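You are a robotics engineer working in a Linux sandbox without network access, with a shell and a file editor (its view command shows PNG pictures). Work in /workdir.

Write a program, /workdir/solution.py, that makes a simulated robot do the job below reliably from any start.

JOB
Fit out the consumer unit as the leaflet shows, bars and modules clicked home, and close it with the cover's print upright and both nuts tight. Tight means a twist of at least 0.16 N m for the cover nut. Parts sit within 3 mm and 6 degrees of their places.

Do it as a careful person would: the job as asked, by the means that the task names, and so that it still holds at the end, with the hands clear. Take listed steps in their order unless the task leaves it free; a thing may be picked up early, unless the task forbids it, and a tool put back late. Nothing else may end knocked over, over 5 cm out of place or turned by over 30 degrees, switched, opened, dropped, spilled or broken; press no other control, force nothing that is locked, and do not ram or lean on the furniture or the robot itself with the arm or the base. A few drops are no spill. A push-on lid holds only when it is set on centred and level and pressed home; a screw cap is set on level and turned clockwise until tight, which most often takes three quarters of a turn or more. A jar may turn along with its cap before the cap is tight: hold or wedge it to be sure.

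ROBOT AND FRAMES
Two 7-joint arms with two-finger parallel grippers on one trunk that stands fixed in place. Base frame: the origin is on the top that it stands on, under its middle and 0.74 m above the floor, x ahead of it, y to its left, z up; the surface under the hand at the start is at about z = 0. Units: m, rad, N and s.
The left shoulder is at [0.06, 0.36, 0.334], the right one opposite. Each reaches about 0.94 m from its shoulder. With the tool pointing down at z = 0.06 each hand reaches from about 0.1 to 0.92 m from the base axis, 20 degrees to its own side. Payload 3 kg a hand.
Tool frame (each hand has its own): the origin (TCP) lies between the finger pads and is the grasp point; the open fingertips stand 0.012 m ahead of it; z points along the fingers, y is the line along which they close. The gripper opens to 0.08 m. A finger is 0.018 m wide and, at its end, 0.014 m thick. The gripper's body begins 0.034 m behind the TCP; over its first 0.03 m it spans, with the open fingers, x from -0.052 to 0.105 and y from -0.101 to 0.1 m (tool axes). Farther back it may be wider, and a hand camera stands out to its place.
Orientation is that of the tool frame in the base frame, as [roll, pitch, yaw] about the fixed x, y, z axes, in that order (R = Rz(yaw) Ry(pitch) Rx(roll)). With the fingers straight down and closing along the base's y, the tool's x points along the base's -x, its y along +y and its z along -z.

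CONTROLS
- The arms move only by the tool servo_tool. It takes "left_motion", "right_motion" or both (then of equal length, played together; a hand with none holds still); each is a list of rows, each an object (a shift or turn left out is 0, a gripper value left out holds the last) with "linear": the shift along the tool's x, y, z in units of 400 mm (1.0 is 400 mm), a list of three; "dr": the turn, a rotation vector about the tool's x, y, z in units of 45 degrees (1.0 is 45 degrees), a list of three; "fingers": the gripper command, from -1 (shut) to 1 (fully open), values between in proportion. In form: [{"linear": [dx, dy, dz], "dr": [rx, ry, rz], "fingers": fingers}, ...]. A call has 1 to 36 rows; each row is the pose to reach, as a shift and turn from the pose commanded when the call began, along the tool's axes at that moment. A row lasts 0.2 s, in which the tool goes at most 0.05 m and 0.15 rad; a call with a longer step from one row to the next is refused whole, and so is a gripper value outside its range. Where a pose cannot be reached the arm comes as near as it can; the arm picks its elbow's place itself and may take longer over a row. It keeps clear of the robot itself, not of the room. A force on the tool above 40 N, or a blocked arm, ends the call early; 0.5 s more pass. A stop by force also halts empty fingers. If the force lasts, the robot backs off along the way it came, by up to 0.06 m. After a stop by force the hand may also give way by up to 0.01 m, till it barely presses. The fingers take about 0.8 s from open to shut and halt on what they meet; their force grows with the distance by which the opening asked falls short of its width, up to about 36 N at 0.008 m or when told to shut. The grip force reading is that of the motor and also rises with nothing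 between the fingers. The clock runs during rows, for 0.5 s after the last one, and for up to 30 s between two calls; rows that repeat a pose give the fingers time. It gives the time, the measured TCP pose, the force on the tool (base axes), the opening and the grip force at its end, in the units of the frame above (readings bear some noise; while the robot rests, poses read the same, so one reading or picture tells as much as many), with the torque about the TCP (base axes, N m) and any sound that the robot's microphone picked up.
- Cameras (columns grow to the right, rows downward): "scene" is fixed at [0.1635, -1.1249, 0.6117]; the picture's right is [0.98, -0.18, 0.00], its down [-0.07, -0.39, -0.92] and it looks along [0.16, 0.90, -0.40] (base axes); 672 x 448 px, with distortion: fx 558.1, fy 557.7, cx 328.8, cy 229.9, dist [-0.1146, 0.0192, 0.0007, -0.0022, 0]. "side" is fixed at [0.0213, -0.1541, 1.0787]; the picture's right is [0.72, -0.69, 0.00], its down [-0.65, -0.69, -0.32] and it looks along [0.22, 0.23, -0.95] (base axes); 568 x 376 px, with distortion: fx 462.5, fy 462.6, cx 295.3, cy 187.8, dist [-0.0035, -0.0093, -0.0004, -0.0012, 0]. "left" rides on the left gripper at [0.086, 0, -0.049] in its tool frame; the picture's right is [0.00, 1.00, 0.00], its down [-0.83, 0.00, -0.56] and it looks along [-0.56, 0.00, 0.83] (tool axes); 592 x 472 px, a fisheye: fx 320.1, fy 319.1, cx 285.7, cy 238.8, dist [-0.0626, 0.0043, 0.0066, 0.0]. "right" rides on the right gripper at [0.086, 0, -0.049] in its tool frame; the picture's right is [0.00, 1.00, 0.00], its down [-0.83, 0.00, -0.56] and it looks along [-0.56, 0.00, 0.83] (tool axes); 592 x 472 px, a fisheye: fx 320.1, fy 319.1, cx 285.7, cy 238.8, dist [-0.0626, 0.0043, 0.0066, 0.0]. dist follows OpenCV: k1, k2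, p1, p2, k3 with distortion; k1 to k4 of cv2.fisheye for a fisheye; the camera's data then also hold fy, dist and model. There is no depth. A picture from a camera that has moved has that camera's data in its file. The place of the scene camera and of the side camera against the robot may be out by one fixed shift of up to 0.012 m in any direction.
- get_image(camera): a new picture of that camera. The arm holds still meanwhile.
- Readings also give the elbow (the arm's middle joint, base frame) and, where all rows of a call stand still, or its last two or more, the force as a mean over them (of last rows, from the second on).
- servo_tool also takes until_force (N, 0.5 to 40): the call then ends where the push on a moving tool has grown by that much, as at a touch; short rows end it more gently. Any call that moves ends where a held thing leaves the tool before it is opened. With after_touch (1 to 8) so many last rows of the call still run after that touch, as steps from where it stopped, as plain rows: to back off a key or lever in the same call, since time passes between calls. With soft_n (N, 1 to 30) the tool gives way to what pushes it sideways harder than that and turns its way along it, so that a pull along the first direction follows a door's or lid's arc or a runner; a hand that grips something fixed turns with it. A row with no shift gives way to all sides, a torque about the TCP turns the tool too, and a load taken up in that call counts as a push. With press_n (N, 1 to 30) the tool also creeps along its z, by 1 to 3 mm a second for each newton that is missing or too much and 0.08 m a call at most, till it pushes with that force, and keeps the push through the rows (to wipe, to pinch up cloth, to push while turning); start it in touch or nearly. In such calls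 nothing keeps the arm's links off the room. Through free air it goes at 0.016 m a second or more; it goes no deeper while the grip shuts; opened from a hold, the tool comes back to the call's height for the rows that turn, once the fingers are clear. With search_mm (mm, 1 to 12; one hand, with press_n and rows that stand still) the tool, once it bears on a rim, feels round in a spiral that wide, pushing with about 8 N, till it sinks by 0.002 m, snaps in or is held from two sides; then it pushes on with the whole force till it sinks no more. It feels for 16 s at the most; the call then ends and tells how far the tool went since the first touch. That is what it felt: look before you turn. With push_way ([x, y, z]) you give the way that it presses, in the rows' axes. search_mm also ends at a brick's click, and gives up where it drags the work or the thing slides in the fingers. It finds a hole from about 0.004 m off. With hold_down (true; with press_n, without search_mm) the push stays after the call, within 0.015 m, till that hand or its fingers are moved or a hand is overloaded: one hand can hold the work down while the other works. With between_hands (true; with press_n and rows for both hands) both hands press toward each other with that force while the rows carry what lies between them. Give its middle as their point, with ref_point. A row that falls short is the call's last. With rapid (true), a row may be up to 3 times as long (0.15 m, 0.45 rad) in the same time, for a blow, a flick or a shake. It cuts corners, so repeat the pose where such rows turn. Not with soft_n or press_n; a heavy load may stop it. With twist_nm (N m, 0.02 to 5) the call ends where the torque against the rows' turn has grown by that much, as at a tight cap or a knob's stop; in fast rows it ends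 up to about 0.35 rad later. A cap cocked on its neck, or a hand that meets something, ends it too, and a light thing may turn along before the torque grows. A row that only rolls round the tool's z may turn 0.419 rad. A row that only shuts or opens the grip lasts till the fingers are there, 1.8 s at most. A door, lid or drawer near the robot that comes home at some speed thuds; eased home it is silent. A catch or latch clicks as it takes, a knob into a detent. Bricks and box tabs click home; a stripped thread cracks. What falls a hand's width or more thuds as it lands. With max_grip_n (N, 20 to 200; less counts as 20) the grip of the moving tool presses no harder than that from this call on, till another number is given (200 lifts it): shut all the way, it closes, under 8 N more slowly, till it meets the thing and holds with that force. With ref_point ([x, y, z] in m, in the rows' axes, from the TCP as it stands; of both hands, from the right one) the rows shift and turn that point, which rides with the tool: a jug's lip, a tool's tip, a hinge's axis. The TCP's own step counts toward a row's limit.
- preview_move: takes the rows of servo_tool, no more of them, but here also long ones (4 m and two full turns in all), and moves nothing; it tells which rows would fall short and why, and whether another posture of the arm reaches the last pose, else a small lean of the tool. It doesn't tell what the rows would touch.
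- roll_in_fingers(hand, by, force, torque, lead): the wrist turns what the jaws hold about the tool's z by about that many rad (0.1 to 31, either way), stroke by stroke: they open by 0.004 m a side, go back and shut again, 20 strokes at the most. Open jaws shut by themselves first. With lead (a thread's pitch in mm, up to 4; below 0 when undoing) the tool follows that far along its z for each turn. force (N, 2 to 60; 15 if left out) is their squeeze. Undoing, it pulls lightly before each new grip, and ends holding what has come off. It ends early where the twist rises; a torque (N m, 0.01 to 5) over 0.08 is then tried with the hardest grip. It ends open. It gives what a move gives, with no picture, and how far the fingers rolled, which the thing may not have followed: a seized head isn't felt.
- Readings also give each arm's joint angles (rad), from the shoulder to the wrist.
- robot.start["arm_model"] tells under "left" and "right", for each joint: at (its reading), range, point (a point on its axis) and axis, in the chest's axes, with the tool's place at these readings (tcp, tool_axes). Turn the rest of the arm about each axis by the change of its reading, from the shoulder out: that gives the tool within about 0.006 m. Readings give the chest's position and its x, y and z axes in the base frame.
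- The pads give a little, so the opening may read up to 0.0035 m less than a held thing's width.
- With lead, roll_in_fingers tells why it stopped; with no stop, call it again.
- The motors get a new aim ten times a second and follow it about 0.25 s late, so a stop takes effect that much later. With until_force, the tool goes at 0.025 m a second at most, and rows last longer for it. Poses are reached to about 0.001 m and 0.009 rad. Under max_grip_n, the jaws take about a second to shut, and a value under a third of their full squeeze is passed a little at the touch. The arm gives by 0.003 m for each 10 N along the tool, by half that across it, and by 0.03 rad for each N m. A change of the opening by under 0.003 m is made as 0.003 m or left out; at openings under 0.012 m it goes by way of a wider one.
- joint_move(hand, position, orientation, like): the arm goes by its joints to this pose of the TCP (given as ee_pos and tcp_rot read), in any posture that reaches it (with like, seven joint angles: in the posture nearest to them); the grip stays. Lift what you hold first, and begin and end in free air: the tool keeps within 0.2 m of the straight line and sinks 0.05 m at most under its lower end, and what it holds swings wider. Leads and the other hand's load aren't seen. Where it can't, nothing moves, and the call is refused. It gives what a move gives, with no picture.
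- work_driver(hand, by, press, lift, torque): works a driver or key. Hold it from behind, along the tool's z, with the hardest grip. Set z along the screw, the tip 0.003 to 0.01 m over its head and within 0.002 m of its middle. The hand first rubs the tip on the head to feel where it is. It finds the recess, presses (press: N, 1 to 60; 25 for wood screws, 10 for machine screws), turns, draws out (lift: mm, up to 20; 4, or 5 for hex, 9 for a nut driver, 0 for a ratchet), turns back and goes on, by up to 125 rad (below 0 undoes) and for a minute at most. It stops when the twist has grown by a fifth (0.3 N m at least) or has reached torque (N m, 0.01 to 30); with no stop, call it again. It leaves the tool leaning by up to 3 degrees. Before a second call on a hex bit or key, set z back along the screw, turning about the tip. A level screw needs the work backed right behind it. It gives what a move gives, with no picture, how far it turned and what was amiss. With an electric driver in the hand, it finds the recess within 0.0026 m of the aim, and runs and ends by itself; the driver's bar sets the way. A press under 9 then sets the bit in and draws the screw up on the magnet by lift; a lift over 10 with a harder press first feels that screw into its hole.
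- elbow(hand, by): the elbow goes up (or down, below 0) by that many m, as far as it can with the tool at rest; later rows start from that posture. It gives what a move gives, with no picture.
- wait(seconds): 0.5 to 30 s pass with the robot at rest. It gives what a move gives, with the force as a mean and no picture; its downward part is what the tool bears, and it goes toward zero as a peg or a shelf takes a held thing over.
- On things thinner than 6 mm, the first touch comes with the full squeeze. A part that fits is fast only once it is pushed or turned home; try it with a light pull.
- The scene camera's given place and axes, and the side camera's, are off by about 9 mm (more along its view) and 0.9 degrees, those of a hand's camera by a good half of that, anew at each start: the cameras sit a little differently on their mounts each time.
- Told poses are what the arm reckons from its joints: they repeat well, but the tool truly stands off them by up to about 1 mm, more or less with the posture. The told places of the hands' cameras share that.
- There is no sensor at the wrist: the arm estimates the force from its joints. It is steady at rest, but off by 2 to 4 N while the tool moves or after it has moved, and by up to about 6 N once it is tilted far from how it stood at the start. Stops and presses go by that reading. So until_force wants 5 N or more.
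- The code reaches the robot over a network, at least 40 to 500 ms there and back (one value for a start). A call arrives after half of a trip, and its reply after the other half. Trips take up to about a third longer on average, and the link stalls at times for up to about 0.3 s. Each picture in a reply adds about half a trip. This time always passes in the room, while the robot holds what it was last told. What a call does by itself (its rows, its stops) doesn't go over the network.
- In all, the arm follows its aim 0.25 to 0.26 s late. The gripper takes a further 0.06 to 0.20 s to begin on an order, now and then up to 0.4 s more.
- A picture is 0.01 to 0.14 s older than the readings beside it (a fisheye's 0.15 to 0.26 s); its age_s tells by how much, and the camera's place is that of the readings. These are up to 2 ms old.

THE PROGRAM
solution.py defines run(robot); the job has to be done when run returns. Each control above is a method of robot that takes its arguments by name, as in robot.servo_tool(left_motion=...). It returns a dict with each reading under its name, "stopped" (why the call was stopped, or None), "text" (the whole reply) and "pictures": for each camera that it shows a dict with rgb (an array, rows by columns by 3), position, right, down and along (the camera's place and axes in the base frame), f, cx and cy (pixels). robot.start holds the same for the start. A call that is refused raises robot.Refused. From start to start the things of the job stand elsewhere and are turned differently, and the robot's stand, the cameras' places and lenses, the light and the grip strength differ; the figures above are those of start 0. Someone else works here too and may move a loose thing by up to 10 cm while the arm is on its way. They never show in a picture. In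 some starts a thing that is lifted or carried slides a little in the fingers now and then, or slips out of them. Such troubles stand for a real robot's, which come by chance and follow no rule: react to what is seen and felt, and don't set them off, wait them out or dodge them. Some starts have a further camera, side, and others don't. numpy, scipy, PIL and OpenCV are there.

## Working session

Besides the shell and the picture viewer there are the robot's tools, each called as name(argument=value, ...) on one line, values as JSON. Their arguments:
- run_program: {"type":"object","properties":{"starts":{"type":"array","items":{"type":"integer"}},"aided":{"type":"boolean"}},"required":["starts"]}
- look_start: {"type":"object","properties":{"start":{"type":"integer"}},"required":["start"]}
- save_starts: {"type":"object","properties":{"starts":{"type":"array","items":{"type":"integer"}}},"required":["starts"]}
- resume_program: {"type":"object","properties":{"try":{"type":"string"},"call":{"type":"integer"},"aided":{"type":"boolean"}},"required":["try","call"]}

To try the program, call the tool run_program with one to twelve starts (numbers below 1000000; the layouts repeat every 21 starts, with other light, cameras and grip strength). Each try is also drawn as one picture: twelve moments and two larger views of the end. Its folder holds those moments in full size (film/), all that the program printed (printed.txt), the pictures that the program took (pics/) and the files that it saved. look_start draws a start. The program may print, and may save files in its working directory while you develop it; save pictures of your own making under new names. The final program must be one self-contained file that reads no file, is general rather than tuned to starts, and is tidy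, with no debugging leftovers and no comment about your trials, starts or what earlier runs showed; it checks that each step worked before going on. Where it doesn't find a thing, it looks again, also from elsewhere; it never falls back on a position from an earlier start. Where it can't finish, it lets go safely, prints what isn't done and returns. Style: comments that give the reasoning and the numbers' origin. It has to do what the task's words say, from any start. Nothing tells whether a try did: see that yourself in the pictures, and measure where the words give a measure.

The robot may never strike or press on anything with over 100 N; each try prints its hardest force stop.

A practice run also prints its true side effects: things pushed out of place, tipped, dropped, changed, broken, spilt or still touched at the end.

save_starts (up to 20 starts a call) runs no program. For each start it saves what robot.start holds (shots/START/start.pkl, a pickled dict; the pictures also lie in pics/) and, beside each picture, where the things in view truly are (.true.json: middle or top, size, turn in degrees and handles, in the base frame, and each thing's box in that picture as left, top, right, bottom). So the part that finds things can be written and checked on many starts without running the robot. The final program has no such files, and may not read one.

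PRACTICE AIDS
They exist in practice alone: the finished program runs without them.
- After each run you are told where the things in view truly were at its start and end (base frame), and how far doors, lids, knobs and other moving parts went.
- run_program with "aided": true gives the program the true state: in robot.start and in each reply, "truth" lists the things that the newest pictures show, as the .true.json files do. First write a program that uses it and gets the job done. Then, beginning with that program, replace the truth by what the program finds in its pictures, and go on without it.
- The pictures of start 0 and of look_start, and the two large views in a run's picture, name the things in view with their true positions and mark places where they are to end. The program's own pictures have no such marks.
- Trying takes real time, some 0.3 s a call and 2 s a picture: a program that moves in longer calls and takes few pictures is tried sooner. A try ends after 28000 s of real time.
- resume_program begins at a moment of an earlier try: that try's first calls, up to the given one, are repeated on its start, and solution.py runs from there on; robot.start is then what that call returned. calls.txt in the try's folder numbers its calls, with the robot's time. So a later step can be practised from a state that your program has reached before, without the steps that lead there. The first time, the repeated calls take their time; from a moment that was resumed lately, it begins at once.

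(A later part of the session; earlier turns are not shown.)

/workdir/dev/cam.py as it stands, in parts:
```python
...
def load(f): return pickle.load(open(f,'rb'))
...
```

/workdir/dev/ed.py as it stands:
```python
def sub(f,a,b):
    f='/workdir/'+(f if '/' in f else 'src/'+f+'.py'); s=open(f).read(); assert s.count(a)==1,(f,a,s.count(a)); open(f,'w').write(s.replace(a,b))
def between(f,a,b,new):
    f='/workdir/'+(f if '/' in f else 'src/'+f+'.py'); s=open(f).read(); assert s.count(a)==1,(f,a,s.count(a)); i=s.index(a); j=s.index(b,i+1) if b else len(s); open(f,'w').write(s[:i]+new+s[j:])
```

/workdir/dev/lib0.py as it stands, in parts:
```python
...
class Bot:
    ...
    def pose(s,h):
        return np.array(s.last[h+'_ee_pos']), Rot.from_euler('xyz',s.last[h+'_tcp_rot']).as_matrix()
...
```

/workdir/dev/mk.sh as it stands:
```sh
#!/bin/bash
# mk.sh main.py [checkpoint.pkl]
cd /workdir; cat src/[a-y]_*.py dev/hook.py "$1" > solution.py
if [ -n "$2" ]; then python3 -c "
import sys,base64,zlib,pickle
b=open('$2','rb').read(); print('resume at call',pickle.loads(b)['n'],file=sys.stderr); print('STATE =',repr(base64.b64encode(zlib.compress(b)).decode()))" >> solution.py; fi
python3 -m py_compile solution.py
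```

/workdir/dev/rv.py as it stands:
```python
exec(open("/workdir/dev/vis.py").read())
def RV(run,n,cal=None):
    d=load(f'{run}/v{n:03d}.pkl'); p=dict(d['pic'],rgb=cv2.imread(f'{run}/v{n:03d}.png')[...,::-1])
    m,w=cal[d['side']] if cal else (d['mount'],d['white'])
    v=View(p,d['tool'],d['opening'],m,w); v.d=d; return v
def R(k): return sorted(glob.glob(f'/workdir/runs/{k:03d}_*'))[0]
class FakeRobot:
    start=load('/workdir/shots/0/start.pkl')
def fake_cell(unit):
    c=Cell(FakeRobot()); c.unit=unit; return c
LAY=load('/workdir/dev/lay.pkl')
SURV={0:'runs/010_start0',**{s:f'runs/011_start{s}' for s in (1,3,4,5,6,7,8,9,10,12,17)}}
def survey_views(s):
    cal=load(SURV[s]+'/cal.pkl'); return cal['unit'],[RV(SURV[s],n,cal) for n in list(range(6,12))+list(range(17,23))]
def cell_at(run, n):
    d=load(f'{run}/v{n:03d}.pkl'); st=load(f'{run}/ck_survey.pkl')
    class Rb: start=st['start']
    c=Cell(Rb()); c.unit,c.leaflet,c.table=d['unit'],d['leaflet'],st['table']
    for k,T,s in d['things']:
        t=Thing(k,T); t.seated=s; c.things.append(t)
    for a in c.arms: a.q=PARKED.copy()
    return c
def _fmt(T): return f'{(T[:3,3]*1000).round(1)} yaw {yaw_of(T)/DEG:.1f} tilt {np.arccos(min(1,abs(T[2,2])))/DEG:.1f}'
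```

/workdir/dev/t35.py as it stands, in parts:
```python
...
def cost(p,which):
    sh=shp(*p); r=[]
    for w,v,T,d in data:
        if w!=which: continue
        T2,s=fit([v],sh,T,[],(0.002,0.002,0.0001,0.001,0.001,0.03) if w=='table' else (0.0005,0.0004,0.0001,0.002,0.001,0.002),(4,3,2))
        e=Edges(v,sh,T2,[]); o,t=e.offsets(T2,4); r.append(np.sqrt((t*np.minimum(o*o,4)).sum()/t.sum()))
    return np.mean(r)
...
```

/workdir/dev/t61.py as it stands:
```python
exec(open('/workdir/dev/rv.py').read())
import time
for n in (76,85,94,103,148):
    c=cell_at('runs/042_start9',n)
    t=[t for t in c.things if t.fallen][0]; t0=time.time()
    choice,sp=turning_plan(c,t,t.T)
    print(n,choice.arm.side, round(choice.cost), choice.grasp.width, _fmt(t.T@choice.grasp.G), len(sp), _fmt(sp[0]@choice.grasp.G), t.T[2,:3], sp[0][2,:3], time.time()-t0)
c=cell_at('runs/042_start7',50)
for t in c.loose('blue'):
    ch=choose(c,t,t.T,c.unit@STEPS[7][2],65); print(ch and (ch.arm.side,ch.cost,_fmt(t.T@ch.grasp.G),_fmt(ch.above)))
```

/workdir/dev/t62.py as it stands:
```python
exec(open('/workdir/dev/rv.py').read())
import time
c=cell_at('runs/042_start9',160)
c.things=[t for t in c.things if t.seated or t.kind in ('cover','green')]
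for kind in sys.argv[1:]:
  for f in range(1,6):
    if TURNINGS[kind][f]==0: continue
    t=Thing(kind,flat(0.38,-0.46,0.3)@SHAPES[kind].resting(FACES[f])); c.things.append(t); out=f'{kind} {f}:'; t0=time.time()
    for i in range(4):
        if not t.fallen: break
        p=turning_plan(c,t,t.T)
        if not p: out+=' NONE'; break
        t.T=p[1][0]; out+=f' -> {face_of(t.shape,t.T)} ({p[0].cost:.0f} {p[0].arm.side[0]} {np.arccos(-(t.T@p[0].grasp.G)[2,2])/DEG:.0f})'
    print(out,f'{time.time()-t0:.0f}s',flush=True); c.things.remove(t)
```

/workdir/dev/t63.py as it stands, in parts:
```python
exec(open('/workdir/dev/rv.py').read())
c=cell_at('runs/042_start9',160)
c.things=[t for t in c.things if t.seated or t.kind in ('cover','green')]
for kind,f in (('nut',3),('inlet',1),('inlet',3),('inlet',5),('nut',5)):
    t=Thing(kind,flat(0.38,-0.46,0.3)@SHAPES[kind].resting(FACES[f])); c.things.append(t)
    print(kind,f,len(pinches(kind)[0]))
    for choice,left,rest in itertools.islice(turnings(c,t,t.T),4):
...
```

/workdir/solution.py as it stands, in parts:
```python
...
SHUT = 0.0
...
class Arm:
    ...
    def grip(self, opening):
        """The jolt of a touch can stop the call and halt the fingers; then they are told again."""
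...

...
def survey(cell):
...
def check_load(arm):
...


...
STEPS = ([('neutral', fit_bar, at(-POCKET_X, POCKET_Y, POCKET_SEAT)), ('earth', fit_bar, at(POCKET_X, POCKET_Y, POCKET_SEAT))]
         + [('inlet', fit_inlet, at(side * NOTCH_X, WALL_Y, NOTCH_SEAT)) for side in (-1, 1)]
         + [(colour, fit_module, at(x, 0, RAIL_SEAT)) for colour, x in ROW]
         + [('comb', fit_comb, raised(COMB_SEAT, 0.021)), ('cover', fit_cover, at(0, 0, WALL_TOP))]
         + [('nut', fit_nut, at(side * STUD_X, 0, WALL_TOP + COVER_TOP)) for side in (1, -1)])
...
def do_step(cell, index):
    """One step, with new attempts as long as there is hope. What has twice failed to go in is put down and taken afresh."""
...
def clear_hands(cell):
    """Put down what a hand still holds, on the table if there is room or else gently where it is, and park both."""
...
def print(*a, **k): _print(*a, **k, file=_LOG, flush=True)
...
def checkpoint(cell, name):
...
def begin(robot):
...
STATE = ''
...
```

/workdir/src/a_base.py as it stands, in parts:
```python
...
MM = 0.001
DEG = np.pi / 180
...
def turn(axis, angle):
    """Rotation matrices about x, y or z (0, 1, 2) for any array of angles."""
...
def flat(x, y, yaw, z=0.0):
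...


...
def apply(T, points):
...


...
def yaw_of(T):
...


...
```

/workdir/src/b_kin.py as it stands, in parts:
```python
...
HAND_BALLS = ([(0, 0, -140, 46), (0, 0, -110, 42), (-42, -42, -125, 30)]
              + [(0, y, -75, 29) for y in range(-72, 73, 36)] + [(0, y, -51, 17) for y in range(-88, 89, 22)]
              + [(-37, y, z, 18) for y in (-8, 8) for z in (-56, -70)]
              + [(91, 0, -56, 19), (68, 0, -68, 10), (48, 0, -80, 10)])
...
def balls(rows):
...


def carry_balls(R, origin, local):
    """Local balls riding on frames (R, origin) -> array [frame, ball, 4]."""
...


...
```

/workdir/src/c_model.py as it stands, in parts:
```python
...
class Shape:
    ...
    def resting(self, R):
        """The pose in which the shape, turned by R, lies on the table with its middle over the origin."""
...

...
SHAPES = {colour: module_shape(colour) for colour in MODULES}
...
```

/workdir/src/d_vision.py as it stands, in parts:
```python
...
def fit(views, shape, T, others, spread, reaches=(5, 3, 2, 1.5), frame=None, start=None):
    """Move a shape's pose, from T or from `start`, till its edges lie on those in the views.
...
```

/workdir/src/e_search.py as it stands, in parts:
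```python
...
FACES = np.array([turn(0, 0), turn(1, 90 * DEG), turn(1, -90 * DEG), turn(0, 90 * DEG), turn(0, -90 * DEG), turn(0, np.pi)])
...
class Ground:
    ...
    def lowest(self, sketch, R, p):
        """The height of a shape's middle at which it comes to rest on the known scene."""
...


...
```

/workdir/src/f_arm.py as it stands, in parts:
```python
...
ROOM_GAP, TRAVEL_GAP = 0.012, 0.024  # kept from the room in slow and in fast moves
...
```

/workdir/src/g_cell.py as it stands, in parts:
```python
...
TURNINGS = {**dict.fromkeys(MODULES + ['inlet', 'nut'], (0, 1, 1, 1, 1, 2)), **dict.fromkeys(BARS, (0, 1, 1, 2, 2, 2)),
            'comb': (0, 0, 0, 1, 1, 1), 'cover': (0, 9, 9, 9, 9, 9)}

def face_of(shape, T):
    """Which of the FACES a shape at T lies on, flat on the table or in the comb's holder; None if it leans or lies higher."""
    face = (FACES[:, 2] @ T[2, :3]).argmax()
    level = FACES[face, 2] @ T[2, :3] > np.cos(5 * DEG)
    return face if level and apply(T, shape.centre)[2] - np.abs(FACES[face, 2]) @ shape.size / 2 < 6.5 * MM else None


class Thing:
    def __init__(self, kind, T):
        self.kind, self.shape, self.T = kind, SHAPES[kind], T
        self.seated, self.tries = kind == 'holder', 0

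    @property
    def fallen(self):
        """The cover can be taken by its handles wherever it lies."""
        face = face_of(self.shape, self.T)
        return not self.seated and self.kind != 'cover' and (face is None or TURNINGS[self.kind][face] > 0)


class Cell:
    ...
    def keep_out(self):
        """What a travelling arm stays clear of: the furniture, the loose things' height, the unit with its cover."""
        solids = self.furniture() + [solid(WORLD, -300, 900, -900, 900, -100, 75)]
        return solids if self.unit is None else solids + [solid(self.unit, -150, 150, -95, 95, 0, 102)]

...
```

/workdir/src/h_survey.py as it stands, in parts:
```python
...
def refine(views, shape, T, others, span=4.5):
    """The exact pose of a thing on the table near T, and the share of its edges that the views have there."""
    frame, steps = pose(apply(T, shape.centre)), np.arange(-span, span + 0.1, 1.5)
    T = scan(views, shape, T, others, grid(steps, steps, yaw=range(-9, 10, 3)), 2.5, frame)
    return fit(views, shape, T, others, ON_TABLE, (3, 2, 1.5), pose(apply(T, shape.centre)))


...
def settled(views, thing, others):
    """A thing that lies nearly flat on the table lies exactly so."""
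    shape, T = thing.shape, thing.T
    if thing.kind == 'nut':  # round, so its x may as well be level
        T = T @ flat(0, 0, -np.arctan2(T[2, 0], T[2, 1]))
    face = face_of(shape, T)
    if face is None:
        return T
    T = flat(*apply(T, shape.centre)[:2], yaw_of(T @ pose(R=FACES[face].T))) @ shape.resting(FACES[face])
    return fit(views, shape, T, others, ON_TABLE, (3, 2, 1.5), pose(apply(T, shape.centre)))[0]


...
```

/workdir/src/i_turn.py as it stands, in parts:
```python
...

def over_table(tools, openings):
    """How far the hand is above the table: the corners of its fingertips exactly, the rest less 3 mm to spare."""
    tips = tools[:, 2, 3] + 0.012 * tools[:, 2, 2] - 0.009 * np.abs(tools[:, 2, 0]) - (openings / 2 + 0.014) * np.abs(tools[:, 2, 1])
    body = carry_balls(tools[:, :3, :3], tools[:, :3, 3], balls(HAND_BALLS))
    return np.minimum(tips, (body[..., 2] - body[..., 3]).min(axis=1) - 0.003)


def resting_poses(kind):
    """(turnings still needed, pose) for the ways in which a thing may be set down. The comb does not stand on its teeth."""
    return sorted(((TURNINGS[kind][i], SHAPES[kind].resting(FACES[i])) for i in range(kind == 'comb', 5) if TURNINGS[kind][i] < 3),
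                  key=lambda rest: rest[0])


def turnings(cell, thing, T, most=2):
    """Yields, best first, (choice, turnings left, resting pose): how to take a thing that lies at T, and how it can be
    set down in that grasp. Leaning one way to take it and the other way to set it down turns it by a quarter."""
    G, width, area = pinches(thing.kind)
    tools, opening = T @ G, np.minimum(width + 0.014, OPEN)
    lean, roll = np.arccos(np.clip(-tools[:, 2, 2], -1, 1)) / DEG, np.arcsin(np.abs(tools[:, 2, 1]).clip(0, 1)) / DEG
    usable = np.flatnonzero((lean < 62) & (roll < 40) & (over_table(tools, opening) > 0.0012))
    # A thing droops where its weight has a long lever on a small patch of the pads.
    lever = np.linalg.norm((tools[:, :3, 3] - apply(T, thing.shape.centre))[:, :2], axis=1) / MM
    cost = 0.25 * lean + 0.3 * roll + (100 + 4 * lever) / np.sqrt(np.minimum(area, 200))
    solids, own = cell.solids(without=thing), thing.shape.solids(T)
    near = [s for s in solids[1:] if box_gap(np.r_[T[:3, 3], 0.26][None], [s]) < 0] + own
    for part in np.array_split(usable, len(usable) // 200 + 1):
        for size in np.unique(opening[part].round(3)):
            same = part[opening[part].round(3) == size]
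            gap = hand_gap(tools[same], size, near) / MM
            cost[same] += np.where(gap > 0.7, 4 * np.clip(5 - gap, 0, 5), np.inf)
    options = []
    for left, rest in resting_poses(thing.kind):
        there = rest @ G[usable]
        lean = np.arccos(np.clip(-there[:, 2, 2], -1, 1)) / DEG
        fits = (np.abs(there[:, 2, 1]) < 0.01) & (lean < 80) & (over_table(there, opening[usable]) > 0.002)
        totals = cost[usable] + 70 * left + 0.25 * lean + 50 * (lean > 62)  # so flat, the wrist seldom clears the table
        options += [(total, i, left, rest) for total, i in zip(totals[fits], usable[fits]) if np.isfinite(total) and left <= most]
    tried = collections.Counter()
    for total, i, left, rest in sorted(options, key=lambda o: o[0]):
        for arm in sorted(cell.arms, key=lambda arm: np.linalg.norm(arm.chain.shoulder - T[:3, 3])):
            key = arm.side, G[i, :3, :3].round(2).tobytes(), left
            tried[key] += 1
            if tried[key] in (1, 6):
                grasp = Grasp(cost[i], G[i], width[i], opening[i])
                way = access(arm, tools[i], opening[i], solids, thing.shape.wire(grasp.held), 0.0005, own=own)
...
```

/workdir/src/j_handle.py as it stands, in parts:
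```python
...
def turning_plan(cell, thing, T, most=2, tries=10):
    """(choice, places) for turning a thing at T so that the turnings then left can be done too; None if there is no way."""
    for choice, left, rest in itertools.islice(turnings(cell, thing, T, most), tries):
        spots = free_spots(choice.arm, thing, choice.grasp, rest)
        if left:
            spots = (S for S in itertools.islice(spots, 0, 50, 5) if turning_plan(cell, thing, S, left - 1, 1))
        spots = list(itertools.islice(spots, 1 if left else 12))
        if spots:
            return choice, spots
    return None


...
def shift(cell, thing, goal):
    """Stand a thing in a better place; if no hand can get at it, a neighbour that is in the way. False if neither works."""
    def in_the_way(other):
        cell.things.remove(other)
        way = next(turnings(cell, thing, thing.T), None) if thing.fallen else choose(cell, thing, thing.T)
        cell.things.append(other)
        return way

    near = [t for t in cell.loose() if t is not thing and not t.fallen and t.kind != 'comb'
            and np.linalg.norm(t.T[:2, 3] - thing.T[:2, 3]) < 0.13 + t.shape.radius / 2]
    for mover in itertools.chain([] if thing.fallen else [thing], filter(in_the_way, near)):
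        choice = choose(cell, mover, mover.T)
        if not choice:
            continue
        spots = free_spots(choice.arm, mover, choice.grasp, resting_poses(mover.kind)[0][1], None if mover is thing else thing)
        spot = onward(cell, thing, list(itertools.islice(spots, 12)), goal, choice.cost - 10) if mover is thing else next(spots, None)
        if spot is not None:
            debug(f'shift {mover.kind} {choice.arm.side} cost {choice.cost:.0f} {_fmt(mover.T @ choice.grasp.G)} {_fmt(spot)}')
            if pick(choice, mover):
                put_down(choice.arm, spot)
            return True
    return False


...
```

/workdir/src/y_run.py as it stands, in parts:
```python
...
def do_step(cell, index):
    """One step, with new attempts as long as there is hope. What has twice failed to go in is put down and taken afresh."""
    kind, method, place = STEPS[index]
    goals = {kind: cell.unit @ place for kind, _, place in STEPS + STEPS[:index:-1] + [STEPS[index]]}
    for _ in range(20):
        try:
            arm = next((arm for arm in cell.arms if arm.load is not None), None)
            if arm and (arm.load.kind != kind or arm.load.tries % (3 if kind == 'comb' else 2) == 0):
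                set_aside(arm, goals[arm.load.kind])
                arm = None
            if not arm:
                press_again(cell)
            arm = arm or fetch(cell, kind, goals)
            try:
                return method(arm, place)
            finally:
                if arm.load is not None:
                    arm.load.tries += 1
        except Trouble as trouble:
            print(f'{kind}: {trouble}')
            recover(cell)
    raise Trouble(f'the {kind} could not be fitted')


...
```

```bash
cd /workdir && cat > /tmp/e.py <<'E'
exec(open('/workdir/dev/ed.py').read())
between('i_turn','def over_table','def turnings','''def over_table(tools, openings):
    """The room under the hand: for the corners of its fingertips exactly, for the rest less 3 mm to spare, and for the
    wrist (47 mm in radius, 192 mm behind the TCP) above the loose things."""
    tips = tools[:, 2, 3] + 0.012 * tools[:, 2, 2] - 0.009 * np.abs(tools[:, 2, 0]) - (openings / 2 + 0.014) * np.abs(tools[:, 2, 1])
    body = carry_balls(tools[:, :3, :3], tools[:, :3, 3], balls(HAND_BALLS))
    wrist = tools[:, 2, 3] - 0.192 * tools[:, 2, 2] - 0.047 - LOOSE_TOP * MM - ROOM_GAP
    return np.minimum.reduce([tips, (body[..., 2] - body[..., 3]).min(axis=1) - 0.003, wrist])


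def resting_poses(kind):
    """(turnings still needed, slant, pose) for the ways to set a thing down: on a face, though not on the comb's teeth,
    or 15 degrees aslant if it is squat enough to right itself."""
    shape, found = SHAPES[kind], []
    for left, R in list(zip(TURNINGS[kind], FACES))[kind == 'comb':5]:
        size = np.abs(R) @ shape.size
        found += [(left, abs(slant), shape.resting(turn(axis, slant * DEG) @ R))
                  for axis, slant in ((0, 0), (0, 15), (0, -15), (1, 15), (1, -15))
                  if left < 3 and (not slant or size[1 - axis] > 0.55 * size[2])]
    return sorted(found, key=lambda rest: rest[:2])


''')
sub('i_turn','(lean < 62) & (roll < 40)','(roll < 40)')
between('i_turn','    options = []\n','        options += ','''    options, face = [], face_of(thing.shape, T)
    for left, slant, rest in resting_poses(thing.kind):
        there = rest @ G[usable]
        fits = (np.abs(there[:, 2, 1]) < 0.01) & (over_table(there, opening[usable]) > 0.002)
        totals = cost[usable] + 70 * left + slant + 0.25 * np.arccos(np.clip(-there[:, 2, 2], -1, 1)) / DEG
        totals += 200 * (face is not None and left >= TURNINGS[thing.kind][face])  # merely moving it is the last resort
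''')
sub('j_handle','for left, rest in resting_poses','for left, _, rest in resting_poses')
sub('j_handle','resting_poses(mover.kind)[0][1]','resting_poses(mover.kind)[0][2]')
sub('g_cell','-100, 75)]','-100, LOOSE_TOP)]')
sub('g_cell','''

def face_of''','''LOOSE_TOP = 75  # mm: nothing that lies about stands higher


def face_of''')
E
python3 /tmp/e.py; sed -n 5,14p src/g_cell.py
export OMP_NUM_THREADS=1 OPENBLAS_NUM_THREADS=1; (timeout 560 python3 dev/t62.py  nut green earth > /tmp/o1 2>&1 & timeout 560 python3 dev/t62.py comb inlet red > /tmp/o2 2>&1; wait); cat /tmp/o1 /tmp/o2
```

```text
# How many times a thing that lies on each of the FACES must be turned over before it can be fitted. The jaws cannot
# span a bar or the comb lengthwise, so from their side these go by way of standing on end; the comb is taken from there.
TURNINGS = {**dict.fromkeys(MODULES + ['inlet', 'nut'], (0, 1, 1, 1, 1, 2)), **dict.fromkeys(BARS, (0, 1, 1, 2, 2, 2)),
            'comb': (0, 0, 0, 1, 1, 1), 'cover': (0, 9, 9, 9, 9, 9)}
LOOSE_TOP = 75  # mm: nothing that lies about stands higher


def face_of(shape, T):
    """Which of the FACES a shape at T lies on, flat on the table or in the comb's holder; None if it leans or lies higher."""
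    face = (FACES[:, 2] @ T[2, :3]).argmax()
nut 1: -> None (58 r 30) -> 0 (15 r 0) 4s
nut 2: -> None (52 r 45) -> 0 (15 r 0) 3s
nut 3: -> None (52 r 45) -> 0 (15 r 0) 4s
nut 4: -> 4 (281 r 0) -> None (52 r 45) -> 0 (15 r 0) 6s
nut 5: NONE 10s
green 1: -> 0 (51 r 45) 4s
green 2: -> 0 (42 r 60) 2s
green 3: -> 0 (30 r 45) 4s
green 4: -> 0 (32 l 60) 4s
green 5: -> 3 (100 r 60) -> 0 (30 r 45) 9s
earth 1: -> 0 (33 r 45) 4s
earth 2: -> 0 (33 r 45) 3s
earth 3: -> 1 (112 r 45) -> 0 (33 r 30) 7s
earth 4: -> 2 (109 r 45) -> 0 (33 l 30) 7s
earth 5: -> 1 (100 r 60) -> 0 (33 r 45) 6s
comb 3: -> 1 (125 r 75) 2s
comb 4: -> 1 (109 r 75) 1s
comb 5: -> 1 (38 r 60) 1s
inlet 1: -> None (42 r 30) -> 0 (11 r 0) 5s
inlet 2: -> None (41 r 45) -> 0 (11 r 0) 4s
inlet 3: -> None (50 r 30) -> 0 (12 r 0) 4s
inlet 4: -> None (62 r 45) -> 0 (12 r 0) 4s
inlet 5: -> None (111 r 45) -> 1 (81 r 0) -> None (41 r 45) -> 0 (11 r 0) 11s
red 1: -> 0 (37 r 45) 4s
red 2: -> 0 (37 r 60) 2s
red 3: -> 0 (30 r 45) 4s
red 4: -> 0 (32 l 60) 4s
red 5: -> 3 (100 r 60) -> 0 (30 r 45) 10s
```

```bash
cd /workdir && sed -i "s/(('nut',3),('inlet',1),('inlet',3),('inlet',5),('nut',5))/(('nut',5),('nut',4),('nut',3))/; s/t.T),4)/t.T),7)/" dev/t63.py && python3 dev/t63.py
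```

```text
nut 5 10108
   right 129 1 0.02 [ 377.1 -460.9   21.1] yaw -162.8 tilt 30.0 [-10.8   0.   18. ] yaw 0.0 tilt 45.0 3 1.0
   right 129 1 0.02 [ 380.9 -462.9   21.1] yaw -72.8 tilt 30.0 [ 0.  10.8 18. ] yaw -90.0 tilt 45.0 3 1.0
   right 143 1 0.02 [ 379.1 -457.1   21.1] yaw 107.2 tilt 30.0 [  0.  -10.8  18. ] yaw 90.0 tilt 45.0 3 1.0
nut 4 10108
   right 281 1 0.0182 [ 380. -460.   16.] yaw -162.8 tilt 0.0 [ 0.  0. 16.] yaw 180.0 tilt 0.0 3 1.0
   right 282 1 0.02 [ 380. -460.   19.] yaw 107.2 tilt 0.0 [ 0.  0. 19.] yaw 90.0 tilt 0.0 3 1.0
   right 282 1 0.02 [ 380. -460.   19.] yaw -72.8 tilt 0.0 [ 0.  0. 19.] yaw -90.0 tilt 0.0 3 1.0
   right 288 1 0.0182 [ 380. -460.   16.] yaw 17.2 tilt 15.0 [ 0.  0. 16.] yaw 0.0 tilt 15.0 3 1.1
   right 288 1 0.0182 [ 380. -460.   16.] yaw -162.8 tilt 15.0 [ 0.  0. 16.] yaw -180.0 tilt 15.0 3 1.0
   right 288 1 0.0182 [ 380. -460.   16.] yaw 17.2 tilt 15.0 [ 0.  0. 16.] yaw 0.0 tilt 15.0 3 1.3
   right 290 1 0.02 [ 380. -460.   16.] yaw 107.2 tilt 15.0 [ 0.  0. 16.] yaw 90.0 tilt 15.0 3 1.0
nut 3 10108
   right 52 0 0.02 [ 380.9 -462.9   22. ] yaw -72.8 tilt 30.0 [ 0.  10.8 17.4] yaw -90.0 tilt 45.0 3 1.3
   right 58 0 0.02 [ 382.7 -468.6   19. ] yaw 107.2 tilt 45.0 [ 0.   6.4 22.4] yaw 90.0 tilt 30.0 3 1.3
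   right 281 1 0.0182 [ 380. -460.   16.] yaw -162.8 tilt 0.0 [ 0. -0. 16.] yaw -180.0 tilt 0.0 3 1.0
   right 282 1 0.02 [ 380. -460.   19.] yaw 107.2 tilt 0.0 [ 0.  0. 19.] yaw 90.0 tilt 0.0 3 1.0
   right 282 1 0.02 [ 380. -460.   19.] yaw -72.8 tilt 0.0 [ 0.  0. 19.] yaw -90.0 tilt 0.0 3 1.1
   right 288 1 0.0182 [ 380. -460.   16.] yaw 17.2 tilt 15.0 [ 0. -0. 16.] yaw 0.0 tilt 15.0 3 1.1
   right 288 1 0.0182 [ 380. -460.   16.] yaw -162.8 tilt 15.0 [ 0. -0. 16.] yaw -180.0 tilt 15.0 3 1.2
```

```bash
cd /workdir && cat > /tmp/e.py <<'E'
exec(open('/workdir/dev/ed.py').read())
sub('g_cell','''class Thing:''','''def laid_flat(shape, T):
    """The pose in which a shape near T lies on the table, on the face that is lowest."""
    R = FACES[(FACES[:, 2] @ T[2, :3]).argmax()]
    return flat(*apply(T, shape.centre)[:2], yaw_of(T @ pose(R=R.T))) @ shape.resting(R)


class Thing:''')
between('h_survey','''    face = face_of(shape, T)
    if face is None:''','    return fit(views','''    if face_of(shape, T) is None:
        return T
    T = laid_flat(shape, T)
''')
sub('j_handle','turning_plan(cell, thing, S, left - 1, 1)','turning_plan(cell, thing, laid_flat(thing.shape, S), left - 1, 2)')
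sub('dev/t62.py',"t.T=p[1][0]; ","t.T=laid_flat(t.shape,p[1][0]); ")
E
python3 /tmp/e.py
export OMP_NUM_THREADS=1 OPENBLAS_NUM_THREADS=1; (timeout 560 python3 dev/t62.py  nut > /tmp/o1 2>&1 & timeout 560 python3 dev/t62.py inlet > /tmp/o2 2>&1; wait); cat /tmp/o1 /tmp/o2; python3 dev/t61.py | cut -c1-200; grep -h checkpoint runs/036_start4/log.txt | tr '\n' ';'
```

```text
nut 1: -> 0 (58 r 45) 3s
nut 2: -> 0 (52 r 60) 2s
nut 3: -> 0 (52 r 60) 2s
nut 4: -> 4 (281 r 0) -> 0 (52 r 60) 5s
nut 5: -> 1 (129 r 60) -> 0 (52 r 60) 4s
inlet 1: -> 0 (42 r 45) 3s
inlet 2: -> 0 (41 r 60) 2s
inlet 3: -> 0 (50 r 45) 2s
inlet 4: -> 0 (62 r 60) 2s
inlet 5: -> 1 (111 r 60) -> 0 (41 r 60) 6s
76 right 39 0.04499999999999993 [ 198.  -570.3   17.8] yaw 96.8 tilt 45.0 12 [ 209.  -150.    63.5] yaw -0.0 tilt 45.0 [-1.      0.0002 -0.0001] [0. 0. 1.] 3.4168245792388916
85 left 93 0.06689999999999996 [ 312.8 -264.9   52.8] yaw -90.0 tilt 8.4 1 [ 147.  -129.    17.8] yaw -90.0 tilt 30.0 [-0.7833  0.6217  0.0001] [-1.  0.  0.] 5.383753538131714
94 right 282 0.060899999999999954 [ 149.1 -144.5   20.9] yaw 89.2 tilt 0.0 1 [172.  155.2  20.8] yaw 120.0 tilt 0.0 [-1.     -0.0001  0.0003] [-1.  0.  0.] 6.09423041343689
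103 left 279 0.060899999999999954 [199.9 151.7  17.8] yaw 89.6 tilt 0.1 1 [201.5 152.6  17.8] yaw 60.0 tilt 0.0 [-1.     0.001  0.   ] [-1.  0.  0.] 5.306956052780151
148 left 72 0.04499999999999993 [198.  161.7  26.7] yaw -161.7 tilt 45.0 12 [200.  132.   54.5] yaw -90.0 tilt 45.0 [-1.      0.0003 -0.0001] [0. 0. 1.] 2.9417641162872314
('left', np.float64(22.477643573758336), '[193.2 -95.4  59.5] yaw 59.2 tilt 0.0', '[193.2 -95.4 164.5] yaw 59.2 tilt 0.0')
None
== checkpoint survey after call 74 clock 110 cpu 73;== checkpoint 0 after call 104 clock 177 cpu 75;== checkpoint 1 after call 257 clock 366 cpu 87;== checkpoint 2 after call 285 clock 399 cpu 89;== checkpoint 3 after call 341 clock 490 cpu 94;== checkpoint 4 after call 378 clock 532 cpu 96;== checkpoint 5 after call 415 clock 573 cpu 97;== checkpoint 6 after call 466 clock 639 cpu 103;== checkpoint 7 after call 540 clock 762 cpu 122;== checkpoint 8 after call 598 clock 842 cpu 130;== checkpoint 9 after call 653 clock 929 cpu 142;== checkpoint 10 after call 688 clock 969 cpu 145;== checkpoint 11 after call 724 clock 1016 cpu 149;== checkpoint 12 after call 758 clock 1057 cpu 152;== checkpoint 13 after call 791 clock 1096 cpu 156;== checkpoint 14 after call 827 clock 1142 cpu 161;== checkpoint 15 after call 868 clock 1202 cpu 167;== checkpoint 16 after call 902 clock 1249 cpu 174;== checkpoint 17 after call 989 clock 1539 cpu 184;== checkpoint 18 after call 1131 clock 1897 cpu 192;
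```

```bash
cd /workdir && cat > dev/m4.py <<'E'
# recovery drill: each listed step's thing is let fall once, after the lift or above its place
DRILL = {0: 'home', 1: 'lift', 2: 'home', 3: 'lift', 7: 'home', 15: 'home', 17: 'home', 18: 'lift'}
_carry = carry; _pending = {}
def _drop(arm):
    print('   DRILL drop', arm.load.kind, _fmt(arm.tool)); arm.grip(arm.width + 0.012); arm.grip(SHUT); check_load(arm)
def carry(arm, goals):
    when = _pending.pop('when', None) if np.linalg.norm((goals[0] - arm.cell.unit)[:2, 3]) < 0.15 and goals[0][2, 3] > 0.01 else None
    if when == 'lift': _drop(arm)
    r = _carry(arm, goals)
    if when == 'home': _drop(arm)
    return r
def run(robot):
    global VERBOSE
    cell = begin(robot)
    if not STATE:
        survey(cell); checkpoint(cell, 'survey')
    VERBOSE = True
    flip = int(abs(cell.unit[1, 3]) * 1000) > 60
    try:
        for i, step in list(enumerate(STEPS))[sum(t.seated and t.kind != 'holder' for t in cell.things):]:
            print('STEP', i, step[0])
            _pending['when'] = {'home': 'lift', 'lift': 'home', None: None}[DRILL.get(i)] if flip else DRILL.get(i)
            do_step(cell, i)
            checkpoint(cell, i)
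        _print('done')
    except Trouble as t:
        _print('gave up', t)
    clear_hands(cell)
E
dev/mk.sh dev/m4.py; sed -i 's/for _ in range(20):$/for _ in range(6):/' solution.py; grep -c 'for _ in range(6):' solution.py; python3 -c "
exec(open('/workdir/dev/rv.py').read())
print(type(LAY)); 
for k in range(20):
    v=LAY[k]; print(k, [t['centre'][1] for t in v if 'unit' in t['name'] and 'cover' not in t['name']] if isinstance(v,list) else type(v), end='; ')"
```

```text
3
<class 'dict'>
0 []; 1 []; 2 []; 3 []; 4 []; 5 []; 6 []; 7 []; 8 []; 9 []; 10 []; 11 []; 12 []; 13 []; 14 []; 15 []; 16 []; 17 []; 18 []; 19 []; 
```

run_program(starts=[10,11], aided=true)

```text
start 10: the program ran to its end; ended at 1464 s after 815 calls; force stops 0; side effects: none; picture: runs/043_start10/film.png
truly, at the start (base frame, m): cable inlet middle [0.164, 0.1, 0.012], turned -59.0 degrees; cable inlet middle [0.216, 0.039, 0.012], turned -79.0 degrees; comb busbar middle [0.485, -0.22, 0.015], turned -90.0 degrees; consumer unit cover middle [0.381, 0.398, 0.028], turned -90.0 degrees; neutral bar middle [0.178, 0.227, 0.011], turned -122.0 degrees; earth bar middle [0.261, 0.371, 0.011], turned -97.0 degrees; red main switch middle [0.382, -0.303, 0.037], turned -86.0 degrees; yellow trip switch middle [0.378, -0.172, 0.037], turned -85.0 degrees; purple marked breaker middle [0.153, -0.196, 0.037], turned -69.0 degrees; blue marked breaker middle [0.21, -0.111, 0.037], turned -75.0 degrees; blue marked breaker middle [0.269, -0.299, 0.037], turned -110.0 degrees; black marked breaker middle [0.268, -0.161, 0.037], turned -88.0 degrees; green marked breaker middle [0.285, -0.419, 0.037], turned -56.0 degrees; green marked breaker middle [0.269, -0.233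, 0.037], turned -75.0 degrees; stair timer module middle [0.38, -0.248, 0.035], turned -81.0 degrees; blank module middle [0.401, -0.356, 0.033], turned -89.0 degrees
truly, at the end (base frame, m): cable inlet middle [0.164, 0.1, 0.012], turned -59.0 degrees; cable inlet middle [0.216, 0.039, 0.012], turned -79.0 degrees; comb busbar middle [0.485, -0.22, 0.015], turned -90.0 degrees; consumer unit cover middle [0.381, 0.398, 0.028], turned -90.0 degrees; neutral bar middle [0.422, 0.11, 0.036], turned -90.0 degrees; earth bar middle [0.248, 0.512, 0.007], turned -67.0 degrees; red main switch middle [0.382, -0.303, 0.037], turned -86.0 degrees; yellow trip switch middle [0.378, -0.172, 0.037], turned -85.0 degrees; purple marked breaker middle [0.153, -0.196, 0.037], turned -69.0 degrees; blue marked breaker middle [0.21, -0.111, 0.037], turned -75.0 degrees; blue marked breaker middle [0.269, -0.299, 0.037], turned -110.0 degrees; black marked breaker middle [0.268, -0.161, 0.037], turned -88.0 degrees; green marked breaker middle [0.285, -0.419, 0.037], turned -56.0 degrees; green marked breaker middle [0.269, -0.233, 0.037], turned -75.0 degrees; stair timer module middle [0.38, -0.248, 0.035], turned -81.0 degrees; blank module middle [0.401, -0.356, 0.033], turned -89.0 degrees
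gave up the earth could not be fitted

start 11: the program ran to its end; ended at 2040 s after 1094 calls; force stops 0; side effects: none; picture: runs/043_start11/film.png
truly, at the start (base frame, m): cable inlet middle [0.203, -0.007, 0.012], turned -65.0 degrees; cable inlet middle [0.177, -0.071, 0.012], turned -70.0 degrees; comb busbar middle [0.485, -0.27, 0.015], turned -90.0 degrees; consumer unit cover middle [0.415, 0.379, 0.028], turned -88.0 degrees; neutral bar middle [0.154, 0.222, 0.011], turned -64.0 degrees; earth bar middle [0.178, 0.391, 0.011], turned -62.0 degrees; red main switch middle [0.394, -0.348, 0.037], turned -84.0 degrees; yellow trip switch middle [0.417, -0.206, 0.037], turned -113.0 degrees; purple marked breaker middle [0.242, -0.345, 0.037], turned -96.0 degrees; blue marked breaker middle [0.174, -0.155, 0.037], turned -51.0 degrees; blue marked breaker middle [0.268, -0.402, 0.037], turned -83.0 degrees; black marked breaker middle [0.223, -0.304, 0.037], turned -89.0 degrees; green marked breaker middle [0.388, -0.497, 0.037], turned -94.0 degrees; green marked breaker middle [0.288, -0.221, 0.037], turned -117.0 degrees; stair timer module middle [0.38, -0.296, 0.035], turned -87.0 degrees; blank module middle [0.374, -0.401, 0.033], turned -92.0 degrees
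truly, at the end (base frame, m): cable inlet middle [0.203, -0.007, 0.012], turned -65.0 degrees; cable inlet middle [0.177, -0.071, 0.012], turned -70.0 degrees; comb busbar middle [0.485, -0.27, 0.015], turned -90.0 degrees; consumer unit cover middle [0.415, 0.379, 0.028], turned -88.0 degrees; neutral bar middle [0.422, 0.06, 0.036], turned -90.0 degrees; earth bar middle [0.2, 0.15, 0.043], turned -179.0 degrees; red main switch middle [0.394, -0.348, 0.037], turned -84.0 degrees; yellow trip switch middle [0.417, -0.206, 0.037], turned -113.0 degrees; purple marked breaker middle [0.242, -0.345, 0.037], turned -96.0 degrees; blue marked breaker middle [0.174, -0.155, 0.037], turned -51.0 degrees; blue marked breaker middle [0.268, -0.402, 0.037], turned -83.0 degrees; black marked breaker middle [0.223, -0.304, 0.037], turned -89.0 degrees; green marked breaker middle [0.388, -0.497, 0.037], turned -94.0 degrees; green marked breaker middle [0.288, -0.221, 0.037], turned -117.0 degrees; stair timer module middle [0.38, -0.296, 0.035], turned -87.0 degrees; blank module middle [0.374, -0.401, 0.033], turned -92.0 degrees
gave up the earth could not be fitted
```

```bash
cd /workdir && cat > dev/lg.sh <<'E'
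#!/bin/bash
# lg.sh run_dir from_pattern : compact log
awk "/$2/,/${3:-NEVER}/" /workdir/runs/$1/log.txt | grep -v -e '   unit' -e 'slid ' -e '   home ' -e ' F .* w[0-9.]*  $' -e 'found no way there' | sed 's/; the commanded pose.*//; s/  */ /g; s/v[0-9]* \(v[0-9]* \)*\(v[0-9]*\)/\2/' | cut -c1-${4:-170}
E
chmod +x dev/lg.sh; dev/lg.sh 043_start10 'STEP 0' | head -90
```

```text
STEP 0 neutral
 v23 sight neutral 0.64 -0.2 1.5 -0.0 -0 0 -14
 tow right [163.7 201.4 37. ] yaw 163.8 tilt 35.0 -> [117.1 124.4 37. ] yaw 163.8 tilt 35.0 
 [156] servo r 163.9 201.5 37.3 F 0 -1 -1 w0.0 touch
 choice right cost 35 q [ 0.9 0.4 0.5 2.1 -0.1 0.9 0.5] [132.8 149.9 18.4] yaw -121.1 tilt 15.0 
 v24 sight neutral 0.96 -0.7 -1.8 0.0 0 -0 -15
 DRILL drop neutral [422.5 109.3 147.5] yaw -90.1 tilt 15.1
 [183] servo r 422.4 109.4 147.4 F -1 0 -2 w25.3 thud 
neutral: the neutral has slipped out of the fingers
 v27 suspects 0.20 [0.36 0.05 0.04] 
 v32 examine neutral 1.45 0.72 [0.422 0.11 0.038] [0. 0.01 1. ] 
 turn neutral left cost 24 w 0.008 [422.3 110.4 55.5] yaw 89.8 tilt 0.3 -> [200. 150. 29.] yaw 119.9 tilt 0.0 
 v33 sight neutral 0.88 0.7 -0.4 0.1 -0 0 2
 [264] servo l 422.0 109.7 57.2 F 1 1 2 w21.9 touch
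 [286] servo l 200.4 150.2 31.2 F 0 0 0 w7.0 touch
 v36 choice right cost 15 q [ 1.3 0.3 0. 2.3 0. 0.6 -0.8] [200.7 150. 16.5] yaw -59.9 tilt 0.0 
 v37 sight neutral 0.96 -1.2 -0.3 -0.0 0 -0 -1
 v38 held neutral 0.88 -0.2 0.0 -0.3 -0 0 1
 v39 held neutral 0.82 0.1 0.1 -0.1 0 -1 0
 [350] servo r 422.2 110.4 42.5 F -1 2 0 w13.3 touch
 touch 0 0 -0.3 0.3 1.2 1 6 4
 [354] servo r 422.0 109.9 41.5 F -4 -3 15 w13.3 snap 
 pressed True 0.2 0.1 0.2 2 6 4
== checkpoint 0 after call 202 clock 358 cpu 96
STEP 1 earth
 v40 sight earth 0.86 6.0 0.6 -0.0 0 -0 -2
 tow left [264.3 393.8 36.9] yaw -127.2 tilt 35.0 -> [255.9 513.3 36.9] yaw -112.2 tilt 35.0 
 [382] servo l 264.7 394.1 37.2 F -2 0 0 w0.0 touch
 choice left cost 64 q [-0.4 -0.3 -0.5 3. 0.3 0.8 0.6] [260. 483.8 30.4] yaw -82.6 tilt 30.0 
 v41 sight earth 1.00 -6.2 -0.3 0.0 0 -0 9
 DRILL drop earth [255.9 512.2 135.4] yaw -82.1 tilt 29.9
 [405] servo l 255.8 513.1 135.2 F 0 0 0 w19.3 thud 
earth: the earth has slipped out of the fingers
 v44 suspects 0.20 [0.36 0.05 0.04] 
 v49 examine earth 0.49 0.26 [0.43 0.11 0.043] [-0. 1. 0.09] 
 v60 suspects 0.20 [0.36 0.05 0.04] 
 v65 check green 0.73 0.5 1.5 -0.1 -0 -0 10
 examine earth 0.60 0.35 [0.429 0.11 0.043] [-0.01 1. 0.02] 
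 v77 suspects 0.20 [0.36 0.05 0.04] 
 v82 examine earth 0.51 0.29 [0.429 0.11 0.043] [-0. 1. 0.09] 
earth: no loose earth is to be seen
 v93 suspects 0.20 [0.36 0.05 0.04] 
 v98 examine earth 0.58 0.34 [0.429 0.11 0.044] [-0. 1. 0.02] 
 v110 suspects 0.20 [0.36 0.05 0.04] 
 v115 examine earth 0.49 0.25 [0.429 0.11 0.043] [-0. 1. 0.07] 
earth: no loose earth is to be seen
 v126 suspects 0.20 [0.36 0.05 0.04] 
 v131 examine earth 0.48 0.25 [0.429 0.11 0.043] [-0. 1. 0.1] 
 v143 suspects 0.20 [0.36 0.05 0.04] 
 v148 examine earth 0.56 0.32 [0.429 0.11 0.044] [ 0. 1. -0.01] 
earth: no loose earth is to be seen
 v159 suspects 0.20 [0.36 0.05 0.04] 
 v164 examine earth 0.51 0.30 [0.429 0.105 0.044] [-0.01 1. 0.01] 
 v176 suspects 0.20 [0.36 0.05 0.04] 
 v181 examine earth 0.57 0.34 [0.429 0.109 0.044] [-0.02 1. -0.03] 
earth: no loose earth is to be seen
 v192 suspects 0.20 [0.36 0.05 0.04] 
 v197 examine earth 0.58 0.34 [0.429 0.11 0.044] [-0.01 1. -0.03] 
 v209 suspects 0.20 [0.36 0.05 0.04] 
 v214 examine earth 0.51 0.27 [0.429 0.11 0.043] [-0. 1. 0.09] 
earth: no loose earth is to be seen
```

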